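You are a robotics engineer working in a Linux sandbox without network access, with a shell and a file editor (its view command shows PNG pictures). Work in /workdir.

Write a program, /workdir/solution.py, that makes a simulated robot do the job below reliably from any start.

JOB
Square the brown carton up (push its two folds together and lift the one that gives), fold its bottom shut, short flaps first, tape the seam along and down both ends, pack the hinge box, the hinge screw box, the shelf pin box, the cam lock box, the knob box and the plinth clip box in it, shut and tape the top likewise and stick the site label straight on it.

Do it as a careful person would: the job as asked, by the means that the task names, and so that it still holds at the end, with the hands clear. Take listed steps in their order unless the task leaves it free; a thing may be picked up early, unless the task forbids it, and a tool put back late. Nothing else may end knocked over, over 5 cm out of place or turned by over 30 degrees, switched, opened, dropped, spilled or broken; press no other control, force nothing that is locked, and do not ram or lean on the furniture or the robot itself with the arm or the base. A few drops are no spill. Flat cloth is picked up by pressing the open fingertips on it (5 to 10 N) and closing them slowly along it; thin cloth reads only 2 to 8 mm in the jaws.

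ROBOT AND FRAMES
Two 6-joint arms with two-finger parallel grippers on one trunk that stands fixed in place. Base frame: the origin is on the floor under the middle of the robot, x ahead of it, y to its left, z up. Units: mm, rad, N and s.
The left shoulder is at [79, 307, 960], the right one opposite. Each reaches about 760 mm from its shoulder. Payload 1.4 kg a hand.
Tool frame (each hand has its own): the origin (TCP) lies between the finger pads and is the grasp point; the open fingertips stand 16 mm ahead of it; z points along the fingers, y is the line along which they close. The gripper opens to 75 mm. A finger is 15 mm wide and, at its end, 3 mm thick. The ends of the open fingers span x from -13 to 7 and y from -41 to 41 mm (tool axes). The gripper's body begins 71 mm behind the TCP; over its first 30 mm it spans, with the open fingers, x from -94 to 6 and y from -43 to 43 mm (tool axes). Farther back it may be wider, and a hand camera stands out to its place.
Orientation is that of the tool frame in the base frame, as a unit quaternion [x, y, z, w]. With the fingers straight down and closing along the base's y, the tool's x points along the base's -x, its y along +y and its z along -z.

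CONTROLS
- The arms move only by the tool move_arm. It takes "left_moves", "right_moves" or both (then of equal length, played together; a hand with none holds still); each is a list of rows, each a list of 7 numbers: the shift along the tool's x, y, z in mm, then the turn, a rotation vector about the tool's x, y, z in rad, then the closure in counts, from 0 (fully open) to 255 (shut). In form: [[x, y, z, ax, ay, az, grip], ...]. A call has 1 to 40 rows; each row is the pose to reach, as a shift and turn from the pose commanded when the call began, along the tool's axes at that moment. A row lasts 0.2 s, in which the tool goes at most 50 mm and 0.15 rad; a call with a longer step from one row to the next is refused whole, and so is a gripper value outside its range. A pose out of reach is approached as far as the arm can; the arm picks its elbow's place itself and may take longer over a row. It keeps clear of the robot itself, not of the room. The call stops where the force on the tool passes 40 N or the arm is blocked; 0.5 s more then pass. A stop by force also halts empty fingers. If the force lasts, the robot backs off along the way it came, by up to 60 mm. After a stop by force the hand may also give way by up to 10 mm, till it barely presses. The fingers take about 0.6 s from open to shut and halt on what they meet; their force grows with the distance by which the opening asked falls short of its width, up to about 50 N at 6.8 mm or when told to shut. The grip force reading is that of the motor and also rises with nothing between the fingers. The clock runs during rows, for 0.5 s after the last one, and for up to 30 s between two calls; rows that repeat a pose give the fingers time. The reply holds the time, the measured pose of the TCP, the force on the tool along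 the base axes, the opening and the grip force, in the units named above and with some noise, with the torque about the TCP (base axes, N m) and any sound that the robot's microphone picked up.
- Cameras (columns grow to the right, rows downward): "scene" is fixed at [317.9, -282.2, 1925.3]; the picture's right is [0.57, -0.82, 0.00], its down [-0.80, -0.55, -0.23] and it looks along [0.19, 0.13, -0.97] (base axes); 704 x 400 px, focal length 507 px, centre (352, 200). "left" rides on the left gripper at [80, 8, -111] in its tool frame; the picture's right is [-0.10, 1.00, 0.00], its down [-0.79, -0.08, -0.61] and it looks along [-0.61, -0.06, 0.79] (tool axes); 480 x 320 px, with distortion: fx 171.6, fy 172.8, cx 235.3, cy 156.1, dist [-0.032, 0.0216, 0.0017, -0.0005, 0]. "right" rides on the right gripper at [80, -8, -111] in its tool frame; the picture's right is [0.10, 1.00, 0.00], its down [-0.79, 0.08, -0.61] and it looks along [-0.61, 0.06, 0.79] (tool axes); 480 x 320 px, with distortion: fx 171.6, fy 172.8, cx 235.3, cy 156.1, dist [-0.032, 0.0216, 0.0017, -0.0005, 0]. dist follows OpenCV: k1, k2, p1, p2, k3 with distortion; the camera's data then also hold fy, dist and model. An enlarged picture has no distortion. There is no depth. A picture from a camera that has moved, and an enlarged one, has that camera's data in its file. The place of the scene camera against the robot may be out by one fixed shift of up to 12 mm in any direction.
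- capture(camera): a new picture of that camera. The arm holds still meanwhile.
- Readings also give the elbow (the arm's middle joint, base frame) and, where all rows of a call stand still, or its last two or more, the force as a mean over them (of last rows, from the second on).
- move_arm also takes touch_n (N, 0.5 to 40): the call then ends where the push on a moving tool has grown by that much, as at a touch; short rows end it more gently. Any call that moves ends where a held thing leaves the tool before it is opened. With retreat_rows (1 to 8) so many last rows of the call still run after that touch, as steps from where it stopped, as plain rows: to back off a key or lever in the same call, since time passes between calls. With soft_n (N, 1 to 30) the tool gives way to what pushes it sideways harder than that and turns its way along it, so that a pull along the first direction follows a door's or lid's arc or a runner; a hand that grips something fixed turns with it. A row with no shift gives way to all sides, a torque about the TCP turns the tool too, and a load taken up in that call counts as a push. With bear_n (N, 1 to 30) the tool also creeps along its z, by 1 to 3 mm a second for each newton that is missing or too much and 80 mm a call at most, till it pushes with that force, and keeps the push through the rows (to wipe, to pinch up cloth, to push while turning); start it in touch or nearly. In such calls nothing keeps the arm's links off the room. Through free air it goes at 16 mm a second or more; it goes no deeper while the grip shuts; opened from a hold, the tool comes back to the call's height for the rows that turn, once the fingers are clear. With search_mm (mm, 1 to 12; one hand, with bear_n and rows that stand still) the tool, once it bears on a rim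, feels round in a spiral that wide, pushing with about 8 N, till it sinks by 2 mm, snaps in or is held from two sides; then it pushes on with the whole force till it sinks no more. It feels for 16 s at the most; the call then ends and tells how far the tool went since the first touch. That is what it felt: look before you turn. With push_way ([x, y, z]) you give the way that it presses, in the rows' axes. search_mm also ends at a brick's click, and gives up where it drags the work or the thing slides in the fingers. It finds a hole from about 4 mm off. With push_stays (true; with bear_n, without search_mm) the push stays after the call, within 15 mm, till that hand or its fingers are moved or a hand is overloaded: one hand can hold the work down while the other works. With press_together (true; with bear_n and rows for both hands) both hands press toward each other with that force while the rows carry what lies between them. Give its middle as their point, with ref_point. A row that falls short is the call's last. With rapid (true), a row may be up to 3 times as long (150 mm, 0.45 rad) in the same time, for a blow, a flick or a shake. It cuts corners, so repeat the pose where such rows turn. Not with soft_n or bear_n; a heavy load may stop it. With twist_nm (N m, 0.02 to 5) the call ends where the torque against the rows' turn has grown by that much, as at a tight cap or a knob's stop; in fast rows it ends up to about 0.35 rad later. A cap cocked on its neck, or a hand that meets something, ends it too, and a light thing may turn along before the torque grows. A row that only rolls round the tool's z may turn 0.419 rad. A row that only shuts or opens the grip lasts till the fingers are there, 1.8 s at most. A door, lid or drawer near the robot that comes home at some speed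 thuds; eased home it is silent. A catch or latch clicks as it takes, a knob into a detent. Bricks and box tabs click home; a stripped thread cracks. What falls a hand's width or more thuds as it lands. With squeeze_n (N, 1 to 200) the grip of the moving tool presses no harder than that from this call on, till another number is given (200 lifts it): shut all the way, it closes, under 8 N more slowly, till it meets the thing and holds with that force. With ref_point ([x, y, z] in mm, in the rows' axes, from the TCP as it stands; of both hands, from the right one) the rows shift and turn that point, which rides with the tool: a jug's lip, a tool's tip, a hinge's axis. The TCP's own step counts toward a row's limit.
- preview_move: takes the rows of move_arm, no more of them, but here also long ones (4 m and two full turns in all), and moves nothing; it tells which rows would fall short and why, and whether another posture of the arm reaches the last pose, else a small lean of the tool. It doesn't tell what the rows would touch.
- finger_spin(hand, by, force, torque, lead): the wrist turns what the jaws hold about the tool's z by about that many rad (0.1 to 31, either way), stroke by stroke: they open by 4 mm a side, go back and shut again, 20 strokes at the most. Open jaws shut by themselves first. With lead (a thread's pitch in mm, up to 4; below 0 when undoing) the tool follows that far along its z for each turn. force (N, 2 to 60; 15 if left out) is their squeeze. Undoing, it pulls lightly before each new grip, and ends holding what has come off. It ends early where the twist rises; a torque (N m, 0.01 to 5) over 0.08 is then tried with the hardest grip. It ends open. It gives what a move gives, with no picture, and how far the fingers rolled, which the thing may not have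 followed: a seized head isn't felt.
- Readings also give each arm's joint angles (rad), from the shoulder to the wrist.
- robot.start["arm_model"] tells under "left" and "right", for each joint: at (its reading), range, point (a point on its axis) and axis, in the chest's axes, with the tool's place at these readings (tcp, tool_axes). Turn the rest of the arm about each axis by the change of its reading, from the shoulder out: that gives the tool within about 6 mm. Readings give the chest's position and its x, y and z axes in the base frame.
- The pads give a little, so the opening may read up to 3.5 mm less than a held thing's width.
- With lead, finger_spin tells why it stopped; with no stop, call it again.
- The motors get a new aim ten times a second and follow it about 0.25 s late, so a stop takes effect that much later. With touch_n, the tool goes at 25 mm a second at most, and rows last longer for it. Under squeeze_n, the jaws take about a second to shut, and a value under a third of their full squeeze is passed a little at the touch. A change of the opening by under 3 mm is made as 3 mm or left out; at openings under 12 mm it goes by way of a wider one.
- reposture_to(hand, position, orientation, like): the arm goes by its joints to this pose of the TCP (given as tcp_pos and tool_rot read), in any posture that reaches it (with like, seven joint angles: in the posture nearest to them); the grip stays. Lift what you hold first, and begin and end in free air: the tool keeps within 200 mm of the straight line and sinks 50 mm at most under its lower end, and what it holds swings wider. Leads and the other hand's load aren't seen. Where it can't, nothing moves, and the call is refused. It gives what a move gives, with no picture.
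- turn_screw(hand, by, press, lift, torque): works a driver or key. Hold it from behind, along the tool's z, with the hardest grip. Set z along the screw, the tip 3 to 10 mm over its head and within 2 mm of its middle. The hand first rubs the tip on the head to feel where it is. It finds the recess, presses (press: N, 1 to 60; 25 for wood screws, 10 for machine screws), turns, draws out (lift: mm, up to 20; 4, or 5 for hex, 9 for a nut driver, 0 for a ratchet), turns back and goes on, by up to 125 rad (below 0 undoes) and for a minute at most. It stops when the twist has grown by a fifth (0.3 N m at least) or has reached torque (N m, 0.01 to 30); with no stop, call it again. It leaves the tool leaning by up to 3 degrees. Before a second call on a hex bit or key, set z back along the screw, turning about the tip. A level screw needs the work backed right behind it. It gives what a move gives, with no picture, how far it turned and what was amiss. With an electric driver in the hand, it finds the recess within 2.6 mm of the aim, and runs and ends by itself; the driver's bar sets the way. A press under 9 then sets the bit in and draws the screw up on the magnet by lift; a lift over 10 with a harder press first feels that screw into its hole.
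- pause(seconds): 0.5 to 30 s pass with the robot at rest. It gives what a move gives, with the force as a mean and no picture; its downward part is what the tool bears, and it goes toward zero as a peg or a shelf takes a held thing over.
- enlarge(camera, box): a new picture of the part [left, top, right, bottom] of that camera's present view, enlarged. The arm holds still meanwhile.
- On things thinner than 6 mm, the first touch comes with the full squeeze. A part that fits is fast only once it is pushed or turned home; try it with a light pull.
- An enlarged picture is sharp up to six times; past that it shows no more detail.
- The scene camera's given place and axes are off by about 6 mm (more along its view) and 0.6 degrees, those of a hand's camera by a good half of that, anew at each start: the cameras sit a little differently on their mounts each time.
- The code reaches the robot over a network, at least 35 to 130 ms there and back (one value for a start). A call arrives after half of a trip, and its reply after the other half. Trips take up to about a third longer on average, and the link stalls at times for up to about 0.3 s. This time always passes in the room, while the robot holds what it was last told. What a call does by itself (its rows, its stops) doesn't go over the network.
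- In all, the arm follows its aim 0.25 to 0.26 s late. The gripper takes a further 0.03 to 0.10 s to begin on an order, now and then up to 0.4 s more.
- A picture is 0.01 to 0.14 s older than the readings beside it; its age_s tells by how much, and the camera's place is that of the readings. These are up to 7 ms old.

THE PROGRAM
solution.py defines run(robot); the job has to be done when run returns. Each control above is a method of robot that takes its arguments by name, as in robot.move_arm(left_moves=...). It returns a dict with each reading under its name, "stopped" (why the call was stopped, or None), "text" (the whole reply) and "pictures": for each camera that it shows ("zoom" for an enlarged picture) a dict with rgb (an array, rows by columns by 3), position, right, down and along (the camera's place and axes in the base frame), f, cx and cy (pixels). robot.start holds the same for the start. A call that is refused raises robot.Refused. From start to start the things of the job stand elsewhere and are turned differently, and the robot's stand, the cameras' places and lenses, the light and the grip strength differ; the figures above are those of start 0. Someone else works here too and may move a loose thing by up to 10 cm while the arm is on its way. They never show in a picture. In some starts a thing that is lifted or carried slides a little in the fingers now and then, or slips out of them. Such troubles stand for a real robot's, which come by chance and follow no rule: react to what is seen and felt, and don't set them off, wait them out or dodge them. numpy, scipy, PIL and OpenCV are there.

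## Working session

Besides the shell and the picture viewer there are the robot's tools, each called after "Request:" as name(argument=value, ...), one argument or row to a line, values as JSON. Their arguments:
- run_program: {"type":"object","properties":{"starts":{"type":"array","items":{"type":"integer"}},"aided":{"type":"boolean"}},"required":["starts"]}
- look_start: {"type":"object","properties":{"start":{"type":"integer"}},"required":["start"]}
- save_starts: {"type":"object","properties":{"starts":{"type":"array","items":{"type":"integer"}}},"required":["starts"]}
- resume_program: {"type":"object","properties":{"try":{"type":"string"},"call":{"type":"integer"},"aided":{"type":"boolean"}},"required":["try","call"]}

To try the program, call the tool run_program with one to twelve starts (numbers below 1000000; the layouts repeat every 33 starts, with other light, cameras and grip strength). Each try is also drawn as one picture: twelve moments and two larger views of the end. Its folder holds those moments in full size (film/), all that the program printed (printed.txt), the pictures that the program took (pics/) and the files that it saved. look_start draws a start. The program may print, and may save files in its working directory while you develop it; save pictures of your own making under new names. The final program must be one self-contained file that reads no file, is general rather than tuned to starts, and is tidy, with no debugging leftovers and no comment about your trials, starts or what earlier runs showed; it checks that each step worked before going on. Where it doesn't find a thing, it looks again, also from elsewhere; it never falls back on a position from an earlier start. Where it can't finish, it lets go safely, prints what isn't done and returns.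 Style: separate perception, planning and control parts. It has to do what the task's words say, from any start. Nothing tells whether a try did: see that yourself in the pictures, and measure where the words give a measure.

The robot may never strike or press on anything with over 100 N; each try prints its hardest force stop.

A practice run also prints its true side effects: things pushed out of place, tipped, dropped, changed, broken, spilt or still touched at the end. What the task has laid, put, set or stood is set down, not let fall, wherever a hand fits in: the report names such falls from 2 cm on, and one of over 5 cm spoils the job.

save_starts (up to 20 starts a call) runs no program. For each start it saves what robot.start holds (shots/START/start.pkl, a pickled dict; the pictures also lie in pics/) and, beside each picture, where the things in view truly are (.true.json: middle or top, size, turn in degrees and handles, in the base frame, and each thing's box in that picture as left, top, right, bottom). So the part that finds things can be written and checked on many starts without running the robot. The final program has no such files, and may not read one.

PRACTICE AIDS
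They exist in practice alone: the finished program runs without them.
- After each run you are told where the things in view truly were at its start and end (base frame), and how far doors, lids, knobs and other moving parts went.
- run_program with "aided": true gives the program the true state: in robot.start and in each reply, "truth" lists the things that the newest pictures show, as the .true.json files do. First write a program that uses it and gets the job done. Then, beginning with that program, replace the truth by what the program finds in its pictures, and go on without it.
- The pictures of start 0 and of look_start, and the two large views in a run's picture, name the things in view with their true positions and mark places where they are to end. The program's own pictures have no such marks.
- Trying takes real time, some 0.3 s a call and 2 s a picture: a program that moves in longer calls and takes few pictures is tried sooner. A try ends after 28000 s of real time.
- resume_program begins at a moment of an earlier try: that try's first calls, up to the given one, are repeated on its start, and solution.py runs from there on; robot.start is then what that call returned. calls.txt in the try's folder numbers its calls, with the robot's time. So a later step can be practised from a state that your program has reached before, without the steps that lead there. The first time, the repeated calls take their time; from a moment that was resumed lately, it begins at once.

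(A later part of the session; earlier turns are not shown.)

```bash
cd /workdir; cat > solution.py <<'E'
import numpy as np, json, time
def show(tag,r,side='right'):
    print('##',tag,'t',r.get('clock'),r.get(side+'_tcp_pos'),r.get(side+'_tool_rot'),r.get(side+'_contact_force'),r.get('stopped'), list(r.get('pictures',{}).keys()))
def run(robot):
    show('start',robot.start)
    t=time.time()
    r=robot.move_arm(right_moves=[[0,0,0,0,0,0,255]]); print(r['text']); print(r.keys()); show('still',r); print(time.time()-t)
    r=robot.preview_move(right_moves=[[-100,0,0,0,0,0,255]]); print(r)
    r=robot.preview_move(right_moves=[[-100,0,0,0,0,0,255],[-900,0,0,0,0,0,255]]); print(r)
    r=robot.move_arm(right_moves=[[-25*i,0,10*i,0,0,0,255] for i in range(1,5)]); show('fwd100 dn40',r)
    r=robot.move_arm(right_moves=[[0,0,0,0,0,0,255]]); show('still',r)
    r=robot.pause(seconds=1); show('pause',r)
    for k in range(5):
        r=robot.move_arm(right_moves=[[0,2,0,0,0,0,255]]); show('y+2',r)
    for k in range(8):
        r=robot.move_arm(right_moves=[[0,-2,0,0,0,0,255]]); show('y-2',r)
    for k in range(8):
        r=robot.move_arm(right_moves=[[0,0,-3,0,0,0,255]]); show('up3',r)
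    for k in range(8):
        r=robot.move_arm(right_moves=[[0,0,3,0,0,0,255]]); show('dn3',r)
    r=robot.move_arm(right_moves=[[0,0,25*i,0,0,0,255] for i in range(1,5)]); show('dn100',r)
    r=robot.move_arm(right_moves=[[0,0,5*i,0,0,0,255] for i in range(1,21)],touch_n=6); show('touch',r); print(r['text'])
    r=robot.move_arm(right_moves=[[0,0,0,0,0,0,255]]); show('still',r)
    r=robot.preview_move(right_moves=[[0,0,0,0,0,0,255]]); print(r)
    for k in range(6):
        r=robot.move_arm(right_moves=[[0,0,3,0,0,0,255]]*3); show('dn3',r)
    r=robot.move_arm(right_moves=[[0,0,-25*i,0,0,0,255] for i in range(1,5)]); show('up100',r)
    r=robot.reposture_to(hand='right',position=[400,-300,950],orientation=[0,1,0,0]); show('reposture',r); print(r['text'])
    r=robot.move_arm(right_moves=[[0,0,0,0,0,0,255]]); show('still',r)
    print(time.time()-t)
    r=robot.capture(camera='right'); print(r['text'],r.keys())
    print(time.time()-t)
E
```

```text
(no output)
```

Request:
run_program(
  starts=[9],
)

```text
start 9: the program ran to its end; ended at 46 s after 49 calls; force stops 0; side effects: none; picture: runs/004_start9/film.png
truly, at the start (base frame, mm): brown carton middle [442.0, -228.0, 742.0], turned -89.0 degrees; hinge box middle [271.0, 116.0, 758.0], turned -73.0 degrees; brown carton inside top [397.0, -228.0, 828.0], turned -89.0 degrees; hinge screw box middle [285.0, -12.0, 756.0], turned -115.0 degrees; shelf pin box middle [494.0, 142.0, 754.0], turned -174.0 degrees; cam lock box middle [344.0, 218.0, 757.0], turned 39.0 degrees; knob box middle [385.0, 34.0, 759.0], turned -104.0 degrees; plinth clip box middle [427.0, -55.0, 757.0], turned 93.0 degrees; site label middle [541.0, 4.0, 815.0], turned -92.0 degrees; brown carton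 front bottom flap middle [348.0, -229.0, 742.0], turned to 0.0 degrees (shut 90.0, open 0.0); brown carton left bottom flap middle [351.0, -194.0, 749.0], turned to 0.0 degrees (shut 90.0, open 0.0); brown carton left wall middle [441.0, -192.0, 749.0], turned to 2.0 degrees (shut 90.0, open 0.0); brown carton back bottom flap middle [351.0, -399.0, 752.0], turned to 0.0 degrees (shut 90.0, open 0.0); brown carton right bottom flap middle [355.0, -434.0, 745.0], turned to -0.0 degrees (shut 90.0, open 0.0); brown carton back wall middle [445.0, -397.0, 752.0], turned to 178.0 degrees (shut 90.0, open 0.0); brown carton left top flap middle [531.0, -191.0, 749.0], turned to 0.0 degrees (shut 90.0, open 0.0)
truly, at the end (base frame, mm): brown carton middle [442.0, -228.0, 742.0], turned -89.0 degrees; hinge box middle [271.0, 116.0, 758.0], turned -73.0 degrees; brown carton inside top [397.0, -228.0, 828.0], turned -89.0 degrees; hinge screw box middle [285.0, -12.0, 756.0], turned -115.0 degrees; shelf pin box middle [494.0, 142.0, 754.0], turned -174.0 degrees; cam lock box middle [344.0, 218.0, 757.0], turned 39.0 degrees; knob box middle [385.0, 34.0, 759.0], turned -104.0 degrees; plinth clip box middle [427.0, -55.0, 757.0], turned 93.0 degrees; site label middle [541.0, 4.0, 815.0], turned -92.0 degrees; brown carton back wall middle [445.0, -397.0, 752.0], turned to 178.0 degrees (shut 90.0, open 0.0); brown carton front bottom flap middle [348.0, -229.0, 742.0], turned to 0.0 degrees (shut 90.0, open 0.0); brown carton back bottom flap middle [351.0, -399.0, 752.0], turned to 0.0 degrees (shut 90.0, open 0.0); brown carton left wall middle [441.0, -192.0, 749.0], turned to 2.0 degrees (shut 90.0, open 0.0); brown carton left bottom flap middle [351.0, -194.0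, 749.0], turned to 0.0 degrees (shut 90.0, open 0.0); brown carton right wall middle [445.0, -433.0, 745.0], turned to 2.0 degrees (shut 90.0, open 0.0); brown carton right bottom flap middle [355.0, -434.0, 745.0], turned to -0.0 degrees (shut 90.0, open 0.0)
truly, parts that move: brown carton front bottom flap turns from 90 (shut) to 0 (open) degrees: 0 at the start, 0 to 0 on the way, 0 at the end; brown carton left bottom flap turns from 90 (shut) to 0 (open) degrees: 0 at the start, 0 to 0 on the way, 0 at the end; brown carton left wall turns from 90 (shut) to 0 (open) degrees: 2 at the start, 2 to 2 on the way, 2 at the end; brown carton back bottom flap turns from 90 (shut) to 0 (open) degrees: 0 at the start, 0 to 0 on the way, 0 at the end; brown carton right bottom flap turns from 90 (shut) to 0 (open) degrees: -0 at the start, -0 to -0 on the way, -0 at the end; brown carton back wall turns from 90 (shut) to 0 (open) degrees: 178 at the start, 178 to 178 on the way, 178 at the end; brown carton left top flap turns from 90 (shut) to 0 (open) degrees: 0 at the start, 0 to 0 on the way, 0 at the end; brown carton front top flap turns from 90 (shut) to 0 (open) degrees: 0 at the start, 0 to 0 on the way, -0 at the end
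 1.583, -0.401]
left_elbow: [102.1, 318.0, 1222.9]
right_tcp_pos: [409.1, -251.9, 769.2]
right_tool_rot: [0.001, 1.0, 0.003, 0.003]
right_contact_force: [-1.8, -0.5, 1.4]
right_moment: [0.04, 0.0, 0.04]
right_finger_gap: 0.0
right_grasp_force: 39.2
right_joint angles: [0.119, 0.709, 0.0, 1.744, 0.682, 1.566, 0.122]
right_elbow: [250.0, -277.0, 1160.1]
right joints allow a turn about the tool's z of: [1.92, -2.269]
chest position: [0.1, 0.0, 960.0]
chest axes: [[1.0, 0.0, 0.0], [0.0, 1.0, 0.0], [0.0, 0.0, 1.0]]
stopped in row 13 (right hand): the force on the tool changed by as much as was asked; the commanded pose now lies on the row's line, as far along as the tool got
## still t 35.4 [409.2, -251.8, 768.8] [0.001, 1.0, 0.003, 0.005] [5.4, -0.3, -1.3] None []
{'stopped': None, 'text': 'every row is in reach', 'every row is in reach': '', 'pictures': {}}
## dn3 t 36.7 [409.1, -252.1, 768.1] [0.002, 1.0, 0.003, 0.005] [-0.8, -0.1, 1.6] None []
## dn3 t 38.0 [409.3, -252.4, 767.7] [0.002, 1.0, 0.003, 0.005] [-1.0, -0.6, 4.0] None []
## dn3 t 39.3 [409.3, -252.1, 767.6] [0.002, 1.0, 0.003, 0.005] [-0.6, -0.8, 3.9] None []
## dn3 t 40.5 [409.3, -252.0, 767.3] [0.002, 1.0, 0.003, 0.005] [-0.7, -0.2, 5.7] None []
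## dn3 t 41.8 [409.2, -252.0, 766.9] [0.002, 1.0, 0.003, 0.005] [-1.8, -0.6, 7.1] None []
## dn3 t 43.0 [409.2, -252.0, 766.6] [0.002, 1.0, 0.003, 0.005] [-1.9, -1.0, 8.9] None []
## up100 t 44.5 [407.0, -253.4, 847.6] [0.002, 1.0, 0.002, -0.002] [-1.1, -0.1, -1.6] None []
## reposture t 45.4 [400.5, -299.6, 951.3] [0.002, 1.0, 0.002, 0.003] [-3.0, 0.2, -2.2] None []
clock: 45.4
left_tcp_pos: [290.1, 418.9, 957.2]
left_tool_rot: [-0.001, 1.0, 0.007, 0.002]
left_contact_force: [-0.7, -0.4, -0.7]
left_moment: [0.01, -0.04, 0.01]
left_finger_gap: 75.1
left_grasp_force: 0.0
left_joint angles: [-0.403, 0.098, 0.0, 1.813, 1.222, 1.583, -0.401]
left_elbow: [102.1, 318.0, 1222.9]
right_tcp_pos: [400.5, -299.6, 951.3]
right_tool_rot: [0.002, 1.0, 0.002, 0.003]
right_contact_force: [-3.0, 0.2, -2.2]
right_moment: [0.03, -0.07, -0.01]
right_finger_gap: 0.0
right_grasp_force: 38.2
right_joint angles: [-0.002, 0.433, 0.0, 1.41, 1.292, 1.567, 0.002]
right_elbow: [190.9, -299.9, 1199.9]
chest position: [0.1, 0.0, 960.0]
chest axes: [[1.0, 0.0, 0.0], [0.0, 1.0, 0.0], [0.0, 0.0, 1.0]]
## still t 46.3 [400.3, -299.9, 951.2] [0.002, 1.0, 0.002, 0.003] [-1.9, 0.1, -0.6] None []
33.321226596832275
taken dict_keys(['stopped', 'text', 'taken', 'pictures'])
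33.858715295791626
```

```bash
cd /workdir; cat runs/004_start9/printed.txt | grep -v -e '^left_' -e ^chest | cut -c1-900; ls runs/004_start9/pics
```

```text
## start t 0.0 [307.7, -247.5, 957.6] [0.001, 1.0, 0.003, 0.002] [-0.2, -0.9, 1.3] None ['scene', 'right', 'left']
clock: 1.2
right_tcp_pos: [307.8, -247.5, 957.6]
right_tool_rot: [0.002, 1.0, 0.003, 0.002]
right_contact_force: [-0.4, -0.4, -0.1]
right_mean force: [-0.38, -0.16, 0.04]
right_moment: [-0.01, -0.03, 0.03]
right_finger_gap: 0.0
right_grasp_force: 38.6
right_joint angles: [0.175, 0.094, 0.0, 1.817, 1.229, 1.566, 0.178]
right_elbow: [104.2, -292.0, 1223.0]
right joints allow a turn about the tool's z of: [1.92, -2.269]
dict_keys(['stopped', 'text', 'clock', 'left_tcp_pos', 'left_tool_rot', 'left_contact_force', 'left_mean force', 'left_moment', 'left_finger_gap', 'left_grasp_force', 'left_joint angles', 'left_elbow', 'right_tcp_pos', 'right_tool_rot', 'right_contact_force', 'right_mean force', 'right_moment', 'right_finger_gap', 'right_grasp_force', 'right_joint angles', 'right_elbow', "right joints allow a turn about the tool's z of", 'chest position', 'chest axes', 'pictures'])
## still t 1.2 [307.8, -247.5, 957.6] [0.002, 1.0, 0.003, 0.002] [-0.4, -0.4, -0.1] None []
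0.8123593330383301
{'stopped': None, 'text': 'every row is in reach', 'every row is in reach': '', 'pictures': {}}
{'stopped': None, 'text': 'right hand would fall short: row 2 (row 2: joint 4 at its end (1 is at the shoulder); short by 738.0 mm and 0.0 rad; no clear posture reaches the last pose from here)', 'right hand would fall short': 'row 2 (row 2: joint 4 at its end (1 is at the shoulder); short by 738.0 mm and 0.0 rad; no clear posture reaches the last pose from here)', 'pictures': {}}
## fwd100 dn40 t 2.9 [407.4, -246.3, 917.8] [0.002, 1.0, 0.003, 0.004] [-5.8, -0.9, -1.5] None []
## still t 3.8 [407.4, -246.1, 918.0] [0.002, 1.0, 0.003, 0.004] [-2.0, 0.4, 1.0] None []
## pause t 5.4 [407.4, -246.1, 918.0] [0.002, 1.0, 0.003, 0.004] [-1.8, 0.2, -0.1] None []
## y+2 t 6.2 [407.4, -245.0, 919.2] [0.002, 1.0, 0.003, 0.004] [-2.4, -0.1, -0.7] None []
## y+2 t 7.1 [408.1, -243.6, 918.6] [0.002, 1.0, 0.003, 0.003] [-1.5, -0.5, 0.0] None []
## y+2 t 7.9 [407.9, -241.9, 918.7] [0.002, 1.0, 0.003, 0.003] [-1.4, -0.3, 0.5] None []
## y+2 t 8.7 [408.1, -240.0, 918.4] [0.002, 1.0, 0.003, 0.003] [-0.3, 0.0, -0.2] None []
## y+2 t 9.6 [407.2, -238.9, 918.8] [0.002, 1.0, 0.003, 0.003] [-2.7, -0.8, -2.1] None []
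## y-2 t 10.4 [407.7, -239.2, 917.9] [0.002, 1.0, 0.003, 0.003] [-1.1, -0.4, -0.1] None []
## y-2 t 11.2 [407.8, -240.2, 918.1] [0.002, 1.0, 0.003, 0.003] [-0.6, 0.1, -0.9] None []
## y-2 t 12.1 [408.2, -242.6, 918.0] [0.003, 1.0, 0.003, 0.003] [1.2, 0.7, 0.1] None []
## y-2 t 12.9 [408.4, -244.3, 918.0] [0.003, 1.0, 0.003, 0.003] [3.1, 1.7, 0.4] None []
## y-2 t 13.8 [408.0, -246.4, 917.4] [0.003, 1.0, 0.003, 0.001] [2.9, 0.2, 1.3] None []
## y-2 t 14.6 [407.7, -248.3, 917.2] [0.003, 1.0, 0.003, 0.001] [1.6, 0.7, 0.9] None []
## y-2 t 15.4 [407.8, -250.4, 916.9] [0.003, 1.0, 0.003, 0.0] [0.2, 0.0, -0.6] None []
## y-2 t 16.3 [407.6, -252.5, 916.7] [0.002, 1.0, 0.003, -0.001] [-0.1, -0.3, 0.1] None []
## up3 t 17.1 [407.1, -253.2, 917.7] [0.002, 1.0, 0.003, -0.002] [-2.0, 0.6, -1.5] None []
## up3 t 17.9 [407.4, -252.9, 920.2] [0.002, 1.0, 0.003, -0.002] [0.0, 0.6, -0.9] None []
## up3 t 18.8 [407.4, -253.4, 923.1] [0.003, 1.0, 0.002, -0.003] [-0.3, -1.1, -0.5] None []
## up3 t 19.6 [407.3, -253.2, 926.0] [0.002, 1.0, 0.003, -0.003] [0.4, 0.1, -1.4] None []
## up3 t 20.4 [407.4, -253.4, 929.6] [0.003, 1.0, 0.002, -0.003] [-1.4, 0.6, -1.4] None []
## up3 t 21.4 [408.0, -252.4, 934.0] [0.002, 1.0, 0.003, 0.0] [4.7, -0.4, 0.8] None []
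## up3 t 22.2 [406.9, -253.1, 936.2] [0.002, 1.0, 0.002, -0.003] [0.3, 0.4, -1.5] None []
## up3 t 23.1 [407.4, -253.2, 939.1] [0.002, 1.0, 0.003, -0.002] [-0.7, 0.7, -0.6] None []
## dn3 t 23.9 [407.6, -252.8, 937.9] [0.002, 1.0, 0.003, -0.001] [2.0, 0.1, 0.9] None []
## dn3 t 24.7 [407.9, -253.0, 935.6] [0.002, 1.0, 0.003, 0.0] [1.4, 1.0, 0.1] None []
## dn3 t 25.6 [407.9, -253.1, 933.3] [0.002, 1.0, 0.003, 0.001] [-0.2, 0.1, -0.3] None []
## dn3 t 26.4 [408.2, -253.3, 930.7] [0.002, 1.0, 0.003, 0.001] [0.6, 1.2, 0.6] None []
## dn3 t 27.3 [407.9, -252.8, 927.4] [0.002, 1.0, 0.003, 0.001] [0.2, 0.8, -0.3] None []
## dn3 t 28.1 [407.9, -253.5, 924.7] [0.002, 1.0, 0.003, 0.002] [2.0, 1.4, 2.1] None []
## dn3 t 28.9 [407.9, -252.8, 922.3] [0.002, 1.0, 0.003, 0.002] [0.6, -0.6, 0.9] None []
## dn3 t 29.8 [408.0, -252.9, 919.7] [0.002, 1.0, 0.003, 0.003] [0.5, -0.5, 0.1] None []
## dn100 t 31.2 [409.0, -252.8, 818.9] [0.002, 1.0, 0.003, 0.004] [0.8, 0.0, 1.5] None []
## touch t 34.5 [409.1, -251.9, 769.2] [0.001, 1.0, 0.003, 0.003] [-1.8, -0.5, 1.4] stopped in row 13 (right hand): the force on the tool changed by as much as was asked; the commanded pose now lies on the row's line, as far along as the tool got []
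clock: 34.5
right_tcp_pos: [409.1, -251.9, 769.2]
right_tool_rot: [0.001, 1.0, 0.003, 0.003]
right_contact_force: [-1.8, -0.5, 1.4]
right_moment: [0.04, 0.0, 0.04]
right_finger_gap: 0.0
right_grasp_force: 39.2
right_joint angles: [0.119, 0.709, 0.0, 1.744, 0.682, 1.566, 0.122]
right_elbow: [250.0, -277.0, 1160.1]
right joints allow a turn about the tool's z of: [1.92, -2.269]
stopped in row 13 (right hand): the force on the tool changed by as much as was asked; the commanded pose now lies on the row's line, as far along as the tool got
## still t 35.4 [409.2, -251.8, 768.8] [0.001, 1.0, 0.003, 0.005] [5.4, -0.3, -1.3] None []
{'stopped': None, 'text': 'every row is in reach', 'every row is in reach': '', 'pictures': {}}
## dn3 t 36.7 [409.1, -252.1, 768.1] [0.002, 1.0, 0.003, 0.005] [-0.8, -0.1, 1.6] None []
## dn3 t 38.0 [409.3, -252.4, 767.7] [0.002, 1.0, 0.003, 0.005] [-1.0, -0.6, 4.0] None []
## dn3 t 39.3 [409.3, -252.1, 767.6] [0.002, 1.0, 0.003, 0.005] [-0.6, -0.8, 3.9] None []
## dn3 t 40.5 [409.3, -252.0, 767.3] [0.002, 1.0, 0.003, 0.005] [-0.7, -0.2, 5.7] None []
## dn3 t 41.8 [409.2, -252.0, 766.9] [0.002, 1.0, 0.003, 0.005] [-1.8, -0.6, 7.1] None []
## dn3 t 43.0 [409.2, -252.0, 766.6] [0.002, 1.0, 0.003, 0.005] [-1.9, -1.0, 8.9] None []
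## up100 t 44.5 [407.0, -253.4, 847.6] [0.002, 1.0, 0.002, -0.002] [-1.1, -0.1, -1.6] None []
## reposture t 45.4 [400.5, -299.6, 951.3] [0.002, 1.0, 0.002, 0.003] [-3.0, 0.2, -2.2] None []
clock: 45.4
right_tcp_pos: [400.5, -299.6, 951.3]
right_tool_rot: [0.002, 1.0, 0.002, 0.003]
right_contact_force: [-3.0, 0.2, -2.2]
right_moment: [0.03, -0.07, -0.01]
right_finger_gap: 0.0
right_grasp_force: 38.2
right_joint angles: [-0.002, 0.433, 0.0, 1.41, 1.292, 1.567, 0.002]
right_elbow: [190.9, -299.9, 1199.9]
## still t 46.3 [400.3, -299.9, 951.2] [0.002, 1.0, 0.002, 0.003] [-1.9, 0.1, -0.6] None []
33.321226596832275
taken dict_keys(['stopped', 'text', 'taken', 'pictures'])
33.858715295791626
000_left.json
000_left.png
000_right.json
000_right.png
000_scene.json
000_scene.png
057_right.json
057_right.png
```

```bash
cd /workdir/dev && cat > a_geometry.py <<'E'
import math

import cv2
import numpy as np
from scipy import ndimage, optimize
from scipy.spatial.transform import Rotation

# ======================================================================================
# Geometry and arm kinematics (mm, rad)
# ======================================================================================

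EX, EY, EZ = np.eye(3)
SIDES = ("left", "right")
OPEN, SHUT = 0, 255
DEG = math.pi / 180


def vec(*values):
    return np.array(values, float)


def unit(v):
    v = np.asarray(v, float)
    return v / np.linalg.norm(v)


def turn(axis, angle):
    """Rotation matrix for an angle about an axis."""
    return Rotation.from_rotvec(unit(axis) * angle).as_matrix()


def rotvec(matrix):
    return Rotation.from_matrix(matrix).as_rotvec()


def wrap(angle, period=2 * math.pi):
    return (angle + period / 2) % period - period / 2


def other(side):
    return "left" if side == "right" else "right"


class Pose:
    """A rigid frame: origin p and axes R (columns)."""

    def __init__(self, p=(0, 0, 0), R=np.eye(3)):
        self.p = np.array(p, float)
        self.R = np.array(R, float)

    @staticmethod
    def flat(x, y, z, yaw):
        return Pose((x, y, z), turn(EZ, yaw))

    @staticmethod
    def aimed(p, z, x):
        """Frame at p with the given z axis and its x axis as near to x as may be."""
        z = unit(z)
        x = unit(np.asarray(x, float) - z * np.dot(x, z))
        return Pose(p, np.column_stack([x, np.cross(z, x), z]))

    def __matmul__(self, thing):
        if isinstance(thing, Pose):
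            return Pose(self.p + self.R @ thing.p, self.R @ thing.R)
        return np.asarray(thing, float) @ self.R.T + self.p

    def inv(self):
        return Pose(-self.R.T @ self.p, self.R.T)

    def moved(self, shift):
        """Shifted along the axes of the parent frame."""
        return Pose(self.p + np.asarray(shift, float), self.R)

    def stepped(self, shift):
        """Shifted along its own axes."""
        return Pose(self @ shift, self.R)

    def swung(self, point, axis, angle):
        """Turned about a line of the parent frame."""
        R = turn(axis, angle)
        return Pose(point + R @ (self.p - point), R @ self.R)

    def toward(self, goal, share):
        step = Rotation.from_rotvec(rotvec(self.R.T @ goal.R) * share).as_matrix()
        return Pose(self.p + (goal.p - self.p) * share, self.R @ step)

    def gap(self, goal):
        """Distance and angle to another frame."""
        return np.linalg.norm(goal.p - self.p), np.linalg.norm(rotvec(self.R.T @ goal.R))

    @property
    def yaw(self):
        return math.atan2(self.R[1, 0], self.R[0, 0])


ARM_BASE = {"left": vec(60, 300, 960), "right": vec(60, -300, 960)}
SHOULDER_OUT, UPPER_ARM, FOREARM, FOREARM_RISE, WRIST_LINK = 20.0, 264.0, 245.0, 60.0, 74.0
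WRIST_TO_TCP = vec(44.0, 0.0, 166.3)
JOINT_LOW = vec(-2.58, -1.535, 0.035, -1.535, -1.535, -2.059)
JOINT_HIGH = vec(2.58, 2.059, 3.054, 1.535, 1.535, 2.059)


def arm_joints(side, tool):
    """Joint angles (swing, shoulder, elbow, pitch, yaw, roll) for a tool pose; None out of reach."""
    wrist = tool @ -WRIST_TO_TCP - ARM_BASE[side]
    swing = math.atan2(wrist[1], wrist[0])
    c, s = math.cos(swing), math.sin(swing)
    local = np.array([[c, s, 0], [-s, c, 0], [0, 0, 1]]) @ tool.R
    yaw = math.asin(max(-1.0, min(1.0, local[1, 2])))
    pitch = math.atan2(-local[2, 2], local[0, 2])
    up = vec(math.sin(pitch), 0, math.cos(pitch))
    roll = math.atan2(up @ local[:, 1], -up @ local[:, 0])
    out = math.hypot(wrist[0], wrist[1]) - SHOULDER_OUT - WRIST_LINK * math.cos(pitch)
    high = wrist[2] + WRIST_LINK * math.sin(pitch)
    fore, reach = math.hypot(FOREARM, FOREARM_RISE), math.hypot(out, high)
    cos_bend = (reach ** 2 - UPPER_ARM ** 2 - fore ** 2) / (2 * UPPER_ARM * fore)
    if abs(cos_bend) >= 1:
        return None
    bend = math.acos(cos_bend)
    shoulder = math.atan2(out, high) - math.atan2(fore * math.sin(bend), UPPER_ARM + fore * cos_bend)
    elbow = bend + math.atan2(FOREARM_RISE, FOREARM)
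    return vec(swing, shoulder, elbow, pitch - shoulder - elbow + math.pi / 2, yaw, roll)


def joint_room(side, tool):
    """How far (rad) the tightest joint is from its end; below zero if the pose can't be had."""
    q = arm_joints(side, tool)
    if q is None:
        return -1.0
    stretch = q[2] - math.atan2(FOREARM_RISE, FOREARM) - 0.25
    return min((q - JOINT_LOW).min(), (JOINT_HIGH - q).min(), stretch)
E
cat > t.py <<'E'
exec(open('a_geometry.py').read())
import pickle
np.set_printoptions(precision=3,suppress=True,linewidth=150)
for s in (0,1):
  d=pickle.load(open(f'../shots/{s}/start.pkl','rb'))
  for side in SIDES:
    P=Pose(d[side+'_tcp_pos'],Rotation.from_quat(d[side+'_tool_rot']).as_matrix())
    print(arm_joints(side,P),d[side+'_joint angles'])
# reach map in the arm's plane
for pitch in (120,105,90,75,60,45,30,15,0):
    print('pitch',pitch)
    line=''
    for z in (760,800,850,900,950,1000,1050,1100,1150,1200):
        ok=[r for r in range(0,900,10) if joint_room('right',Pose.aimed((60+r,-300,z),(math.cos(pitch*DEG),0,-math.sin(pitch*DEG)),(-math.sin(pitch*DEG),0,-math.cos(pitch*DEG))))>0.03]
        line+=f' z{z}:{min(ok)}-{max(ok)}' if ok else f' z{z}:none'
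    print(line)
E
python3 t.py
```

```text
[0.36  0.106 1.816 1.213 0.011 0.356] [-0.36, 0.106, 0.0, 1.817, 1.213, 1.581, -0.356]
[0.228 0.172 1.495 1.476 0.006 0.232] [0.229, 0.171, 0.0, 1.494, 1.477, 1.566, 0.23]
[-0.464  0.145  1.522  1.458 -0.01  -0.462] [0.464, 0.143, 0.0, 1.524, 1.457, 1.562, 0.463]
[0.774 0.305 1.563 1.273 0.004 0.772] [0.775, 0.305, 0.0, 1.56, 1.274, 1.567, 0.773]
pitch 120
 z760:0-350 z800:0-330 z850:0-300 z900:0-250 z950:70-120 z1000:none z1050:none z1100:none z1150:none z1200:none
pitch 105
 z760:10-420 z800:0-410 z850:0-390 z900:0-350 z950:50-290 z1000:none z1050:none z1100:none z1150:none z1200:none
pitch 90
 z760:60-480 z800:30-480 z850:0-470 z900:0-450 z950:40-410 z1000:110-340 z1050:none z1100:none z1150:none z1200:none
pitch 75
 z760:130-540 z800:80-540 z850:10-530 z900:20-510 z950:40-490 z1000:80-460 z1050:140-400 z1100:none z1150:none z1200:none
pitch 60
 z760:190-610 z800:170-600 z850:70-590 z900:50-580 z950:50-560 z1000:60-530 z1050:90-500 z1100:140-450 z1150:240-350 z1200:none
pitch 45
 z760:260-660 z800:250-660 z850:140-660 z900:120-650 z950:90-630 z1000:90-600 z1050:90-570 z1100:90-530 z1150:120-480 z1200:190-410
pitch 30
 z760:320-710 z800:300-710 z850:290-710 z900:190-700 z950:160-690 z1000:130-670 z1050:130-650 z1100:130-620 z1150:130-580 z1200:130-520
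pitch 15
 z760:470-740 z800:430-740 z850:350-750 z900:330-740 z950:220-740 z1000:200-730 z1050:160-710 z1100:150-680 z1150:150-650 z1200:150-610
pitch 0
 z760:590-740 z800:570-750 z850:540-760 z900:480-770 z950:350-770 z1000:300-760 z1050:230-750 z1100:190-730 z1150:170-710 z1200:170-680
```

```bash
cd /workdir/dev && cat > t.py <<'E'
exec(open('a_geometry.py').read())
import pickle
ims=[]
for s in range(20):
    d=pickle.load(open(f'../shots/{s}/start.pkl','rb'));p=d['pictures']['scene']
    xs=np.arange(1000,100,-3.2);ys=np.arange(500,-900,-3.2)
    X,Y=np.meshgrid(xs,ys,indexing='ij')
    D=np.stack([X,Y,X*0+745],-1)-p['position']
    z=D@p['along'];u=p['cx']+p['f']*(D@p['right'])/z;v=p['cy']+p['f']*(D@p['down'])/z
    im=cv2.remap(p['rgb'][...,::-1].copy(),u.astype('f4'),v.astype('f4'),cv2.INTER_LINEAR)
    for x in range(200,1000,100):
        for y in range(-800,500,100):
            cv2.circle(im,(int((500-y)/3.2),int((1000-x)/3.2)),2 if (y==0 and x==500) else 1,(255,0,0) if y else (0,0,255),-1)
    cv2.putText(im,str(s),(5,20),0,0.7,(0,255,255),2)
    ims.append(im)
cv2.imwrite('/tmp/m.png',np.vstack([np.hstack(ims[i:i+4]) for i in range(0,20,4)]))
E
python3 t.py
```

```text
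(no output)
```

View /tmp/m.png

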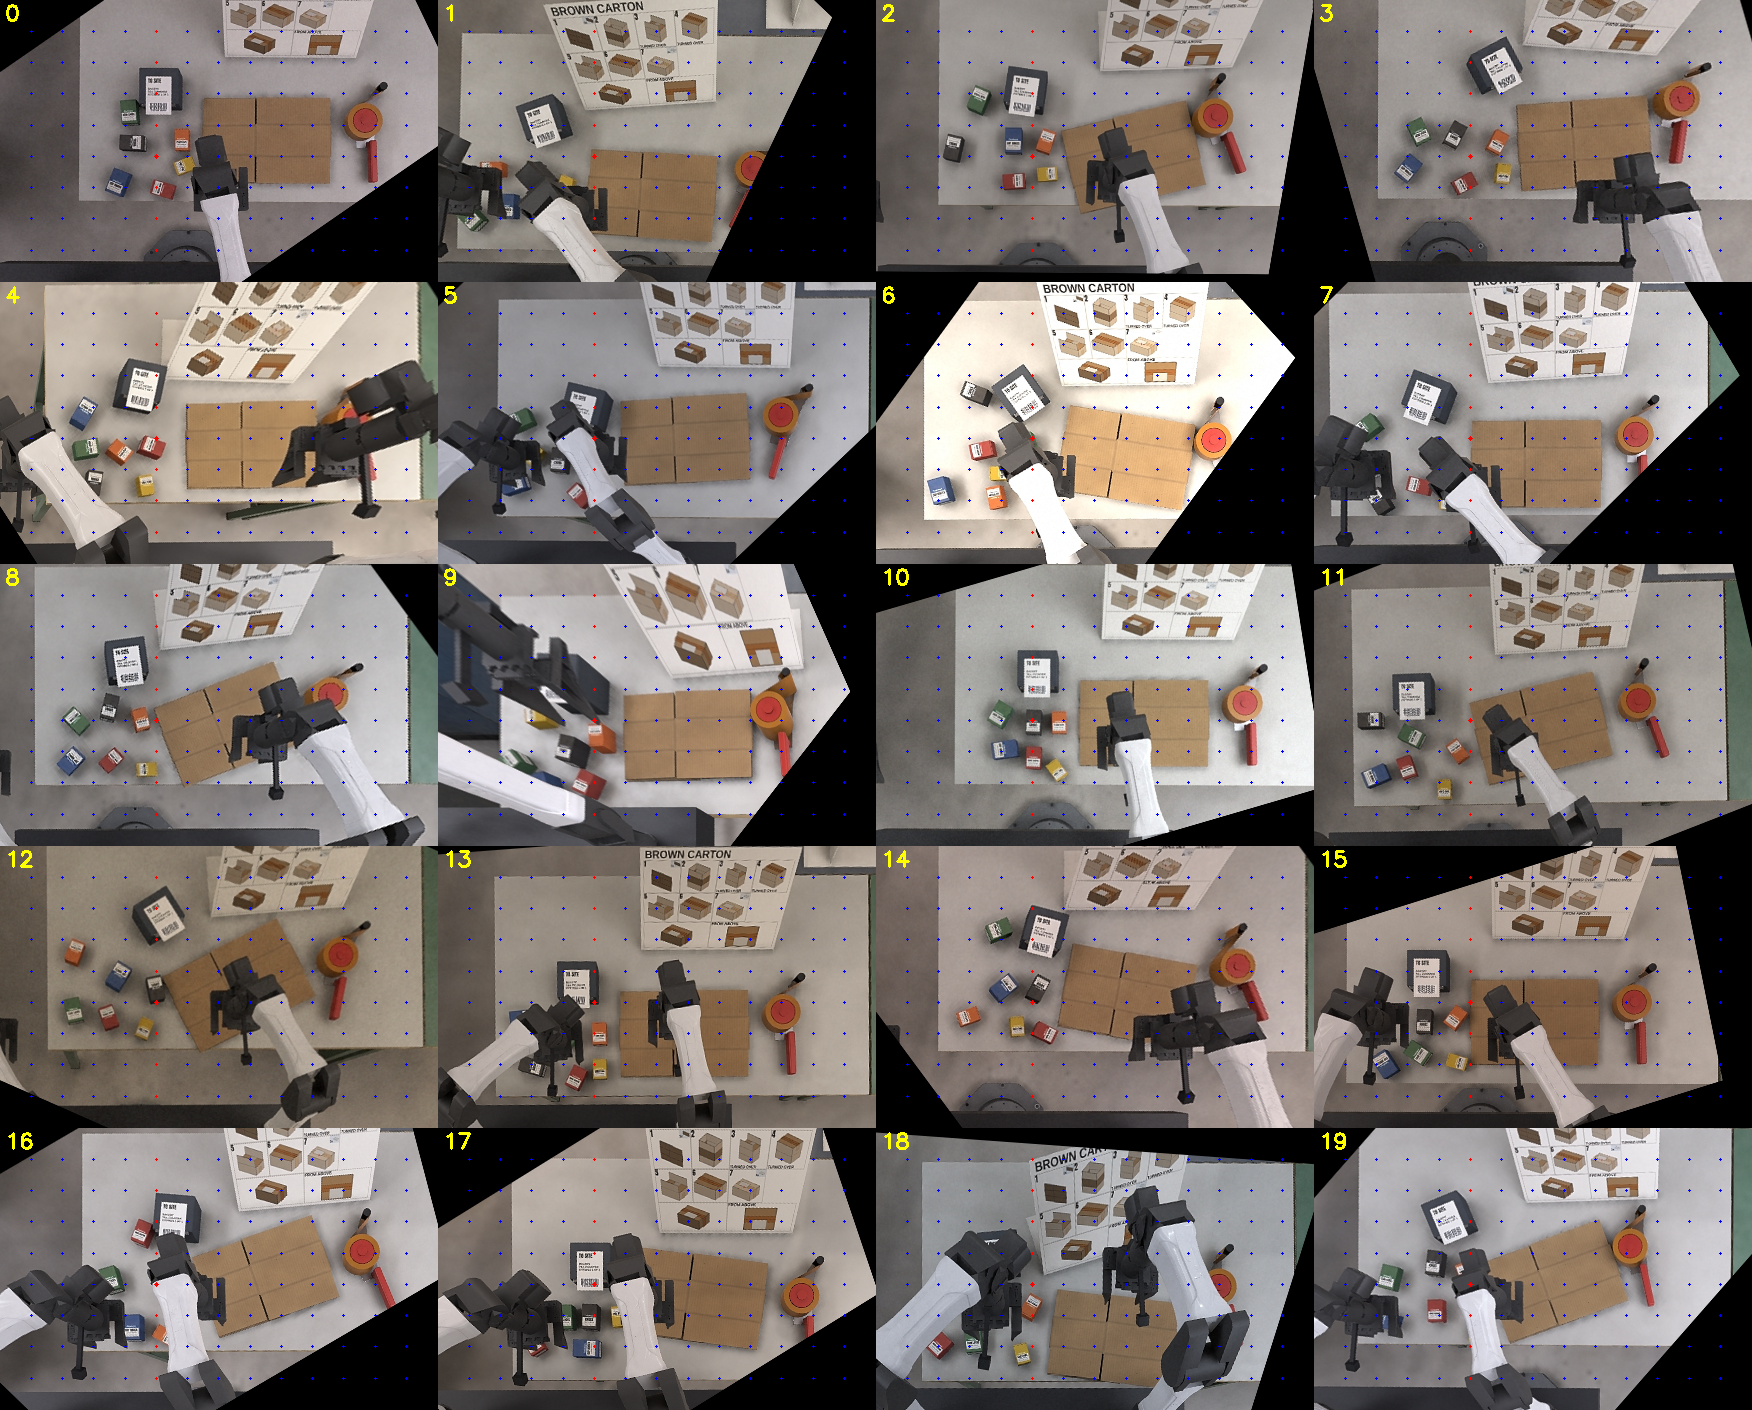

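```bash
cd /workdir/dev && cat > b_rig.py <<'E'


# ======================================================================================
# Control: the robot's calls in terms of poses in the base frame
# ======================================================================================

class Trouble(Exception):
    """A step that could not be done or did not work."""


class Rig:
    """Keeps track of what the hands were told and what they read, and turns paths into rows."""

    ROW_TIME = 0.2

    def __init__(self, robot):
        self.robot = robot
        self.at, self.force, self.moment, self.gap = {}, {}, {}, {}
        self.note(robot.start)
        self.aim = dict(self.at)
        self.grip = {side: OPEN for side in SIDES}

    def note(self, reply):
        self.reply = reply
        for side in SIDES:
            if side + "_tcp_pos" in reply:
                axes = Rotation.from_quat(reply[side + "_tool_rot"]).as_matrix()
                self.at[side] = Pose(reply[side + "_tcp_pos"], axes)
                self.force[side] = np.array(reply.get(side + "_mean force", reply[side + "_contact_force"]))
                self.moment[side] = np.array(reply[side + "_moment"])
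                self.gap[side] = reply[side + "_finger_gap"]
        return reply

    def lag(self, side):
        """How far the hand is held off its aim: the soft arm's measure of a push."""
        return self.at[side].p - self.aim[side].p

    def move(self, speed=200.0, spin=0.7, settle=0, left=None, right=None, **options):
        """Go through waypoints (a pose, a closure, or a pair of them); False if it was stopped."""
        paths = {s: list(p) if isinstance(p, list) else [p]
                 for s, p in (("left", left), ("right", right)) if p is not None}
        rows = {side: [] for side in paths}
        last = {side: (self.aim[side], self.grip[side]) for side in paths}
        for k in range(max(len(path) for path in paths.values())):
            goals, count = {}, 1
            for side, path in paths.items():
                goal = path[k] if k < len(path) else last[side]
                if isinstance(goal, Pose):
                    goal = (goal, last[side][1])
                elif not isinstance(goal, tuple):
                    goal = (last[side][0], goal)
                goals[side] = goal
                length, angle = last[side][0].gap(goal[0])
                count = max(count, math.ceil(max(length / speed, angle / spin) / self.ROW_TIME - 1e-6))
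            for side, (pose, grip) in goals.items():
                rows[side] += [(last[side][0].toward(pose, (i + 1) / count), grip) for i in range(count)]
            last = goals
        for side in rows:
            rows[side] += rows[side][-1:] * settle
        while any(rows.values()):
            count = min(self._rows_in_one_call(side, rows[side]) for side in rows)
            if not self._play({side: rows[side][:count] for side in rows}, options):
                return False
            rows = {side: rows[side][count:] for side in rows}
        return True

    def _rows_in_one_call(self, side, rows):
        for count, (pose, _) in enumerate(rows[:40]):
            if self.aim[side].gap(pose)[1] > 2.8:
                return count
        return min(40, len(rows))

    def _play(self, rows, options):
        moves = {}
        for side, steps in rows.items():
            back = self.aim[side].inv()
            relative = [(back @ pose, grip) for pose, grip in steps]
            moves[side + "_moves"] = [[*map(float, step.p), *map(float, rotvec(step.R)), int(grip)]
                                      for step, grip in relative]
        reply = self.note(self.robot.move_arm(**moves, **options))
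        for side, steps in rows.items():
            self.aim[side], self.grip[side] = steps[-1]
            if reply["stopped"]:
                self.aim[side] = self.at[side]
        return not reply["stopped"]

    def jump(self, side, pose):
        """Go by the joints to a pose in free air; afterwards the aim is known exactly."""
        quaternion = Rotation.from_matrix(pose.R).as_quat()
        self.note(self.robot.reposture_to(hand=side, position=[*map(float, pose.p)],
                                          orientation=[*map(float, quaternion)]))
        self.aim[side] = pose

    def capture(self, camera):
        return View(self.robot.capture(camera=camera)["pictures"][camera])

    def enlarge(self, camera, box):
        return View(self.robot.enlarge(camera=camera, box=[int(v) for v in box])["pictures"]["zoom"])


class View:
    """A picture with its camera."""

    def __init__(self, picture):
        self.rgb = np.ascontiguousarray(picture["rgb"], np.uint8)
        axes = np.column_stack([picture["right"], picture["down"], picture["along"]])
        self.pose = Pose(picture["position"], Rotation.from_matrix(axes).as_matrix())
        self.f = vec(picture["f"], picture.get("fy", picture["f"]))
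        self.centre = vec(picture["cx"], picture["cy"]) - 0.5
        self.size = vec(self.rgb.shape[1], self.rgb.shape[0])

    def project(self, points):
        local = self.pose.inv() @ points
        return self.centre + self.f * local[..., :2] / np.maximum(local[..., 2:], 1e-3)

    def rays(self, pixels):
        flat = (np.asarray(pixels, float) - self.centre) / self.f
        return np.concatenate([flat, np.ones(flat.shape[:-1] + (1,))], -1) @ self.pose.R.T

    def at_height(self, pixels, z):
        rays = self.rays(pixels)
        return self.pose.p + rays * (z - self.pose.p[2]) / rays[..., 2:]

    def box_round(self, points):
        """The part of the picture, in its own proportions, that holds these points."""
        pixels = self.project(np.asarray(points, float))
        low, high = pixels.min(0), pixels.max(0)
        half = self.size / 2 * float(np.clip(((high - low) / self.size).max(), 1 / 6, 1))
        middle = np.clip((low + high) / 2, half, self.size - half)
        return np.concatenate([middle - half, middle + half]).round()
E
cat > devtools.py <<'E'


# ---------------- development aids (not part of the final program) ----------------
import pickle, json, time, sys
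np.set_printoptions(precision=1, suppress=True, linewidth=170)
_LOG = []
def log(*a):
    _LOG.append(' '.join(f'{x:.2f}' if isinstance(x, float) else str(x) for x in a))
    with open('log.txt', 'w') as f: f.write('\n'.join(_LOG) + '\n')

class Spy:
    def __init__(self, robot, n0=0):
        self._r = robot; self.n = n0; self.Refused = robot.Refused; self.start = robot.start
        self.truth = {t['name']: t for t in robot.start.get('truth', [])}; self.fresh = list(self.truth); self.clock = 0
    def __getattr__(self, name):
        f = getattr(self._r, name)
        def call(**k):
            self.n += 1
            r = f(**k)
            self.clock = r.get('clock', self.clock)
            if r.get('truth'):
                self.truth.update({t['name']: t for t in r['truth']}); self.fresh = [t['name'] for t in r['truth']]
            extra = [l for l in r['text'].split('\n') if not l.startswith(('clock', 'left_', 'right_', 'chest', 'taken', 'left joints', 'right joints'))]
            if extra and name not in ('enlarge',): log('   !!', self.n, name, ' | '.join(extra))
            return r
        return call

def st(rig, tag, sides=SIDES):
    log(f'[{rig.robot.n} t{rig.robot.clock:.0f}] {tag}', *[f'| {s[0]} at {rig.at[s].p} lag {rig.lag(s)} rot {rotvec(rig.at[s].R @ rig.aim[s].R.T) / DEG} F {rig.force[s]} gap {rig.gap[s]}' for s in sides])

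def zoom(rig, centre, radius, camera='scene'):
    if camera == 'scene':
        if not hasattr(rig, 'devscene'): rig.devscene = rig.capture('scene')
        v = rig.devscene
    else:
        v = rig.capture(camera)
    c = np.array(centre, float)
    return rig.enlarge(camera, v.box_round([c + v.pose.R[:, 1] * radius, c - v.pose.R[:, 1] * radius]))

def carton_truth(rig):
    T = rig.robot.truth; out = []
    for n in sorted(rig.robot.fresh):
        t = T[n]
        if n == 'brown carton': out.append(f"carton {t['centre']} yaw {t['yaw']} tilt {t['tilt']}")
        elif 'carton' in n and 'now' in t: out.append(''.join(w[0] for w in n.split()[2:]) + f" {t['now']:.0f}")
    log('    truth:', ', '.join(out))

def checkpoint(rig, name, **extra):
    rig.note(rig.robot.pause(seconds=0.5))
    enc = lambda v: ('POSE', v.p.tolist(), v.R.tolist()) if isinstance(v, Pose) else v
    with open(f'cp_{name}.pkl', 'wb') as f:
        pickle.dump(dict(n=rig.robot.n, aim={s: enc(rig.aim[s]) for s in SIDES}, grip=rig.grip, extra={k: enc(v) for k, v in extra.items()}), f)
    log('== checkpoint', name, 'call', rig.robot.n)

def begin(robot):
    cp = pickle.loads(RESUME) if RESUME else None
    rig = Rig(Spy(robot, cp['n'] if cp else 0))
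    dec = lambda v: Pose(v[1], v[2]) if isinstance(v, tuple) and v and isinstance(v[0], str) and v[0] == 'POSE' else v
    if cp:
        rig.aim = {s: dec(cp['aim'][s]) for s in SIDES}; rig.grip = cp['grip']
        return rig, {k: dec(v) for k, v in cp['extra'].items()}
    for s in SIDES: rig.jump(s, Pose.aimed(rig.at[s].p, -EZ, -EX))
    return rig, {}

def hand(p, heading=0.0, pitch=90.0, roll=0.0):
    """degrees"""
    R = turn(EZ, heading * DEG) @ turn(EY, pitch * DEG) @ np.array([[0, 0, 1], [0, 1, 0], [-1, 0, 0]]) @ turn(EZ, roll * DEG)
    return Pose(p, R)

def chk(side, poses, tag=''):
    poses = poses if isinstance(poses, list) else [poses]
    for i, P in enumerate(poses):
        if isinstance(P, tuple): P = P[0]
        if isinstance(P, Pose) and joint_room(side, P) < 0.0:
            q = arm_joints(side, P)
            log('   ?? out of reach', tag, side, i, P.p, None if q is None else q / DEG)
    return poses
E
cat > build.py <<'E'
import sys,glob
# usage: build.py exp.py [checkpoint.pkl]
parts=sorted(glob.glob('/workdir/dev/[a-z]_*.py'))
src=''.join(open(p).read() for p in parts)+open('/workdir/dev/devtools.py').read()
src+='\nRESUME = %r\n'%(open(sys.argv[2],'rb').read() if len(sys.argv)>2 else None)
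src+=open(sys.argv[1]).read()
compile(src,'solution.py','exec')
open('/workdir/solution.py','w').write(src)
E
mkdir -p exp; cat > exp/e1.py <<'E'
def run(robot):
    rig,_=begin(robot)
    cam=View(robot.start['pictures']['scene']).pose.p
    # right gripper seen along its y and along its x
    p=vec(520,-250,1000); d=unit(p-cam); z=unit(np.cross(d,EZ)); z=z if z[0]>0 else -z
    z=unit(vec(1,0,0)-d*d[0])
    for x,g in ((d,OPEN),(d,SHUT),(np.cross(d,z),SHUT)):
        P=Pose.aimed(p+z*70,z,x); chk('right',P)
        rig.move(right=(P,g),settle=3); st(rig,'pose',['right'])
        log(repr(rig.at['right'].p.tolist()),repr(rig.at['right'].R.tolist()))
        zoom(rig,p,130); zoom(rig,P.p,40)
    rig.capture('right'); rig.move(right=OPEN); rig.capture('right')
    # gun from near
    for P in (hand((480,-560,900),-30,70),hand((520,-640,880),-20,60),hand((620,-560,850),-80,50)):
        chk('right',P); rig.move(right=P); st(rig,'gun',['right']); zoom(rig,(600,-690,770),70,'right')
E
python3 build.py exp/e1.py
```

```text
(no output)
```

Request:
run_program(
  starts=[10],
  aided=true,
)

```text
start 10: the program ran to its end; ended at 21 s after 24 calls; force stops 0; side effects: none; picture: runs/005_start10/film.png
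truly, at the start (base frame, mm): brown carton middle [495.0, -270.0, 742.0], turned -90.0 degrees; hinge box middle [407.0, 81.0, 758.0], turned -171.0 degrees; brown carton inside top [450.0, -270.0, 828.0], turned -90.0 degrees; hinge screw box middle [382.0, -9.0, 756.0], turned -92.0 degrees; shelf pin box middle [344.0, -81.0, 754.0], turned -53.0 degrees; cam lock box middle [517.0, 96.0, 757.0], turned -121.0 degrees; knob box middle [492.0, -9.0, 759.0], turned -92.0 degrees; plinth clip box middle [492.0, -88.0, 757.0], turned -89.0 degrees; site label middle [615.0, -25.0, 815.0], turned -90.0 degrees; brown carton left bottom flap middle [405.0, -235.0, 749.0], turned to 0.0 degrees (shut 90.0, open 0.0); brown carton front bottom flap middle [401.0, -270.0, 742.0], turned to 0.0 degrees (shut 90.0, open 0.0); brown carton left wall middle [495.0, -235.0, 749.0], turned to 2.0 degrees (shut 90.0, open 0.0); brown carton back bottom flap middle [401.0, -440.0, 752.0], turned to 0.0 degrees (shut 90.0, open 0.0); brown carton back wall middle [495.0, -440.0, 752.0], turned to 178.0 degrees (shut 90.0, open 0.0); brown carton left top flap middle [585.0, -235.0, 749.0], turned to 0.0 degrees (shut 90.0, open 0.0); brown carton front top flap middle [589.0, -270.0, 742.0], turned to 0.0 degrees (shut 90.0, open 0.0)
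truly, at the end (base frame, mm): brown carton middle [495.0, -270.0, 742.0], turned -90.0 degrees; hinge box middle [407.0, 81.0, 758.0], turned -171.0 degrees; brown carton inside top [450.0, -270.0, 828.0], turned -90.0 degrees; hinge screw box middle [382.0, -9.0, 756.0], turned -92.0 degrees; shelf pin box middle [344.0, -81.0, 754.0], turned -53.0 degrees; cam lock box middle [517.0, 96.0, 757.0], turned -121.0 degrees; knob box middle [492.0, -9.0, 759.0], turned -92.0 degrees; plinth clip box middle [492.0, -88.0, 757.0], turned -89.0 degrees; site label middle [615.0, -25.0, 815.0], turned -90.0 degrees; red tape gun middle [513.0, -666.0, 769.0], turned 2.0 degrees; brown carton back top flap middle [589.0, -440.0, 752.0], turned to 0.0 degrees (shut 90.0, open 0.0); brown carton back wall middle [495.0, -440.0, 752.0], turned to 178.0 degrees (shut 90.0, open 0.0); brown carton back bottom flap middle [401.0, -440.0, 752.0], turned to 0.0 degrees (shut 90.0, open 0.0); leaflet middle [859.0, -430.0, 873.0], turned -90.0 degrees; brown carton front top flap middle [589.0, -270.0, 742.0], turned to 0.0 degrees (shut 90.0, open 0.0); brown carton left top flap middle [585.0, -235.0, 749.0], turned to 0.0 degrees (shut 90.0, open 0.0)
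truly, parts that move: brown carton left bottom flap turns from 90 (shut) to 0 (open) degrees: 0 at the start, 0 to 0 on the way, 0 at the end; brown carton front bottom flap turns from 90 (shut) to 0 (open) degrees: 0 at the start, 0 to 0 on the way, 0 at the end; brown carton left wall turns from 90 (shut) to 0 (open) degrees: 2 at the start, 2 to 2 on the way, 2 at the end; brown carton back bottom flap turns from 90 (shut) to 0 (open) degrees: 0 at the start, 0 to 0 on the way, 0 at the end; brown carton back wall turns from 90 (shut) to 0 (open) degrees: 178 at the start, 178 to 178 on the way, 178 at the end; brown carton left top flap turns from 90 (shut) to 0 (open) degrees: 0 at the start, 0 to 0 on the way, 0 at the end; brown carton front top flap turns from 90 (shut) to 0 (open) degrees: 0 at the start, 0 to 0 on the way, 0 at the end; brown carton back top flap turns from 90 (shut) to 0 (open) degrees: 0 at the start, 0 to 0 on the way, 0 at the end
```

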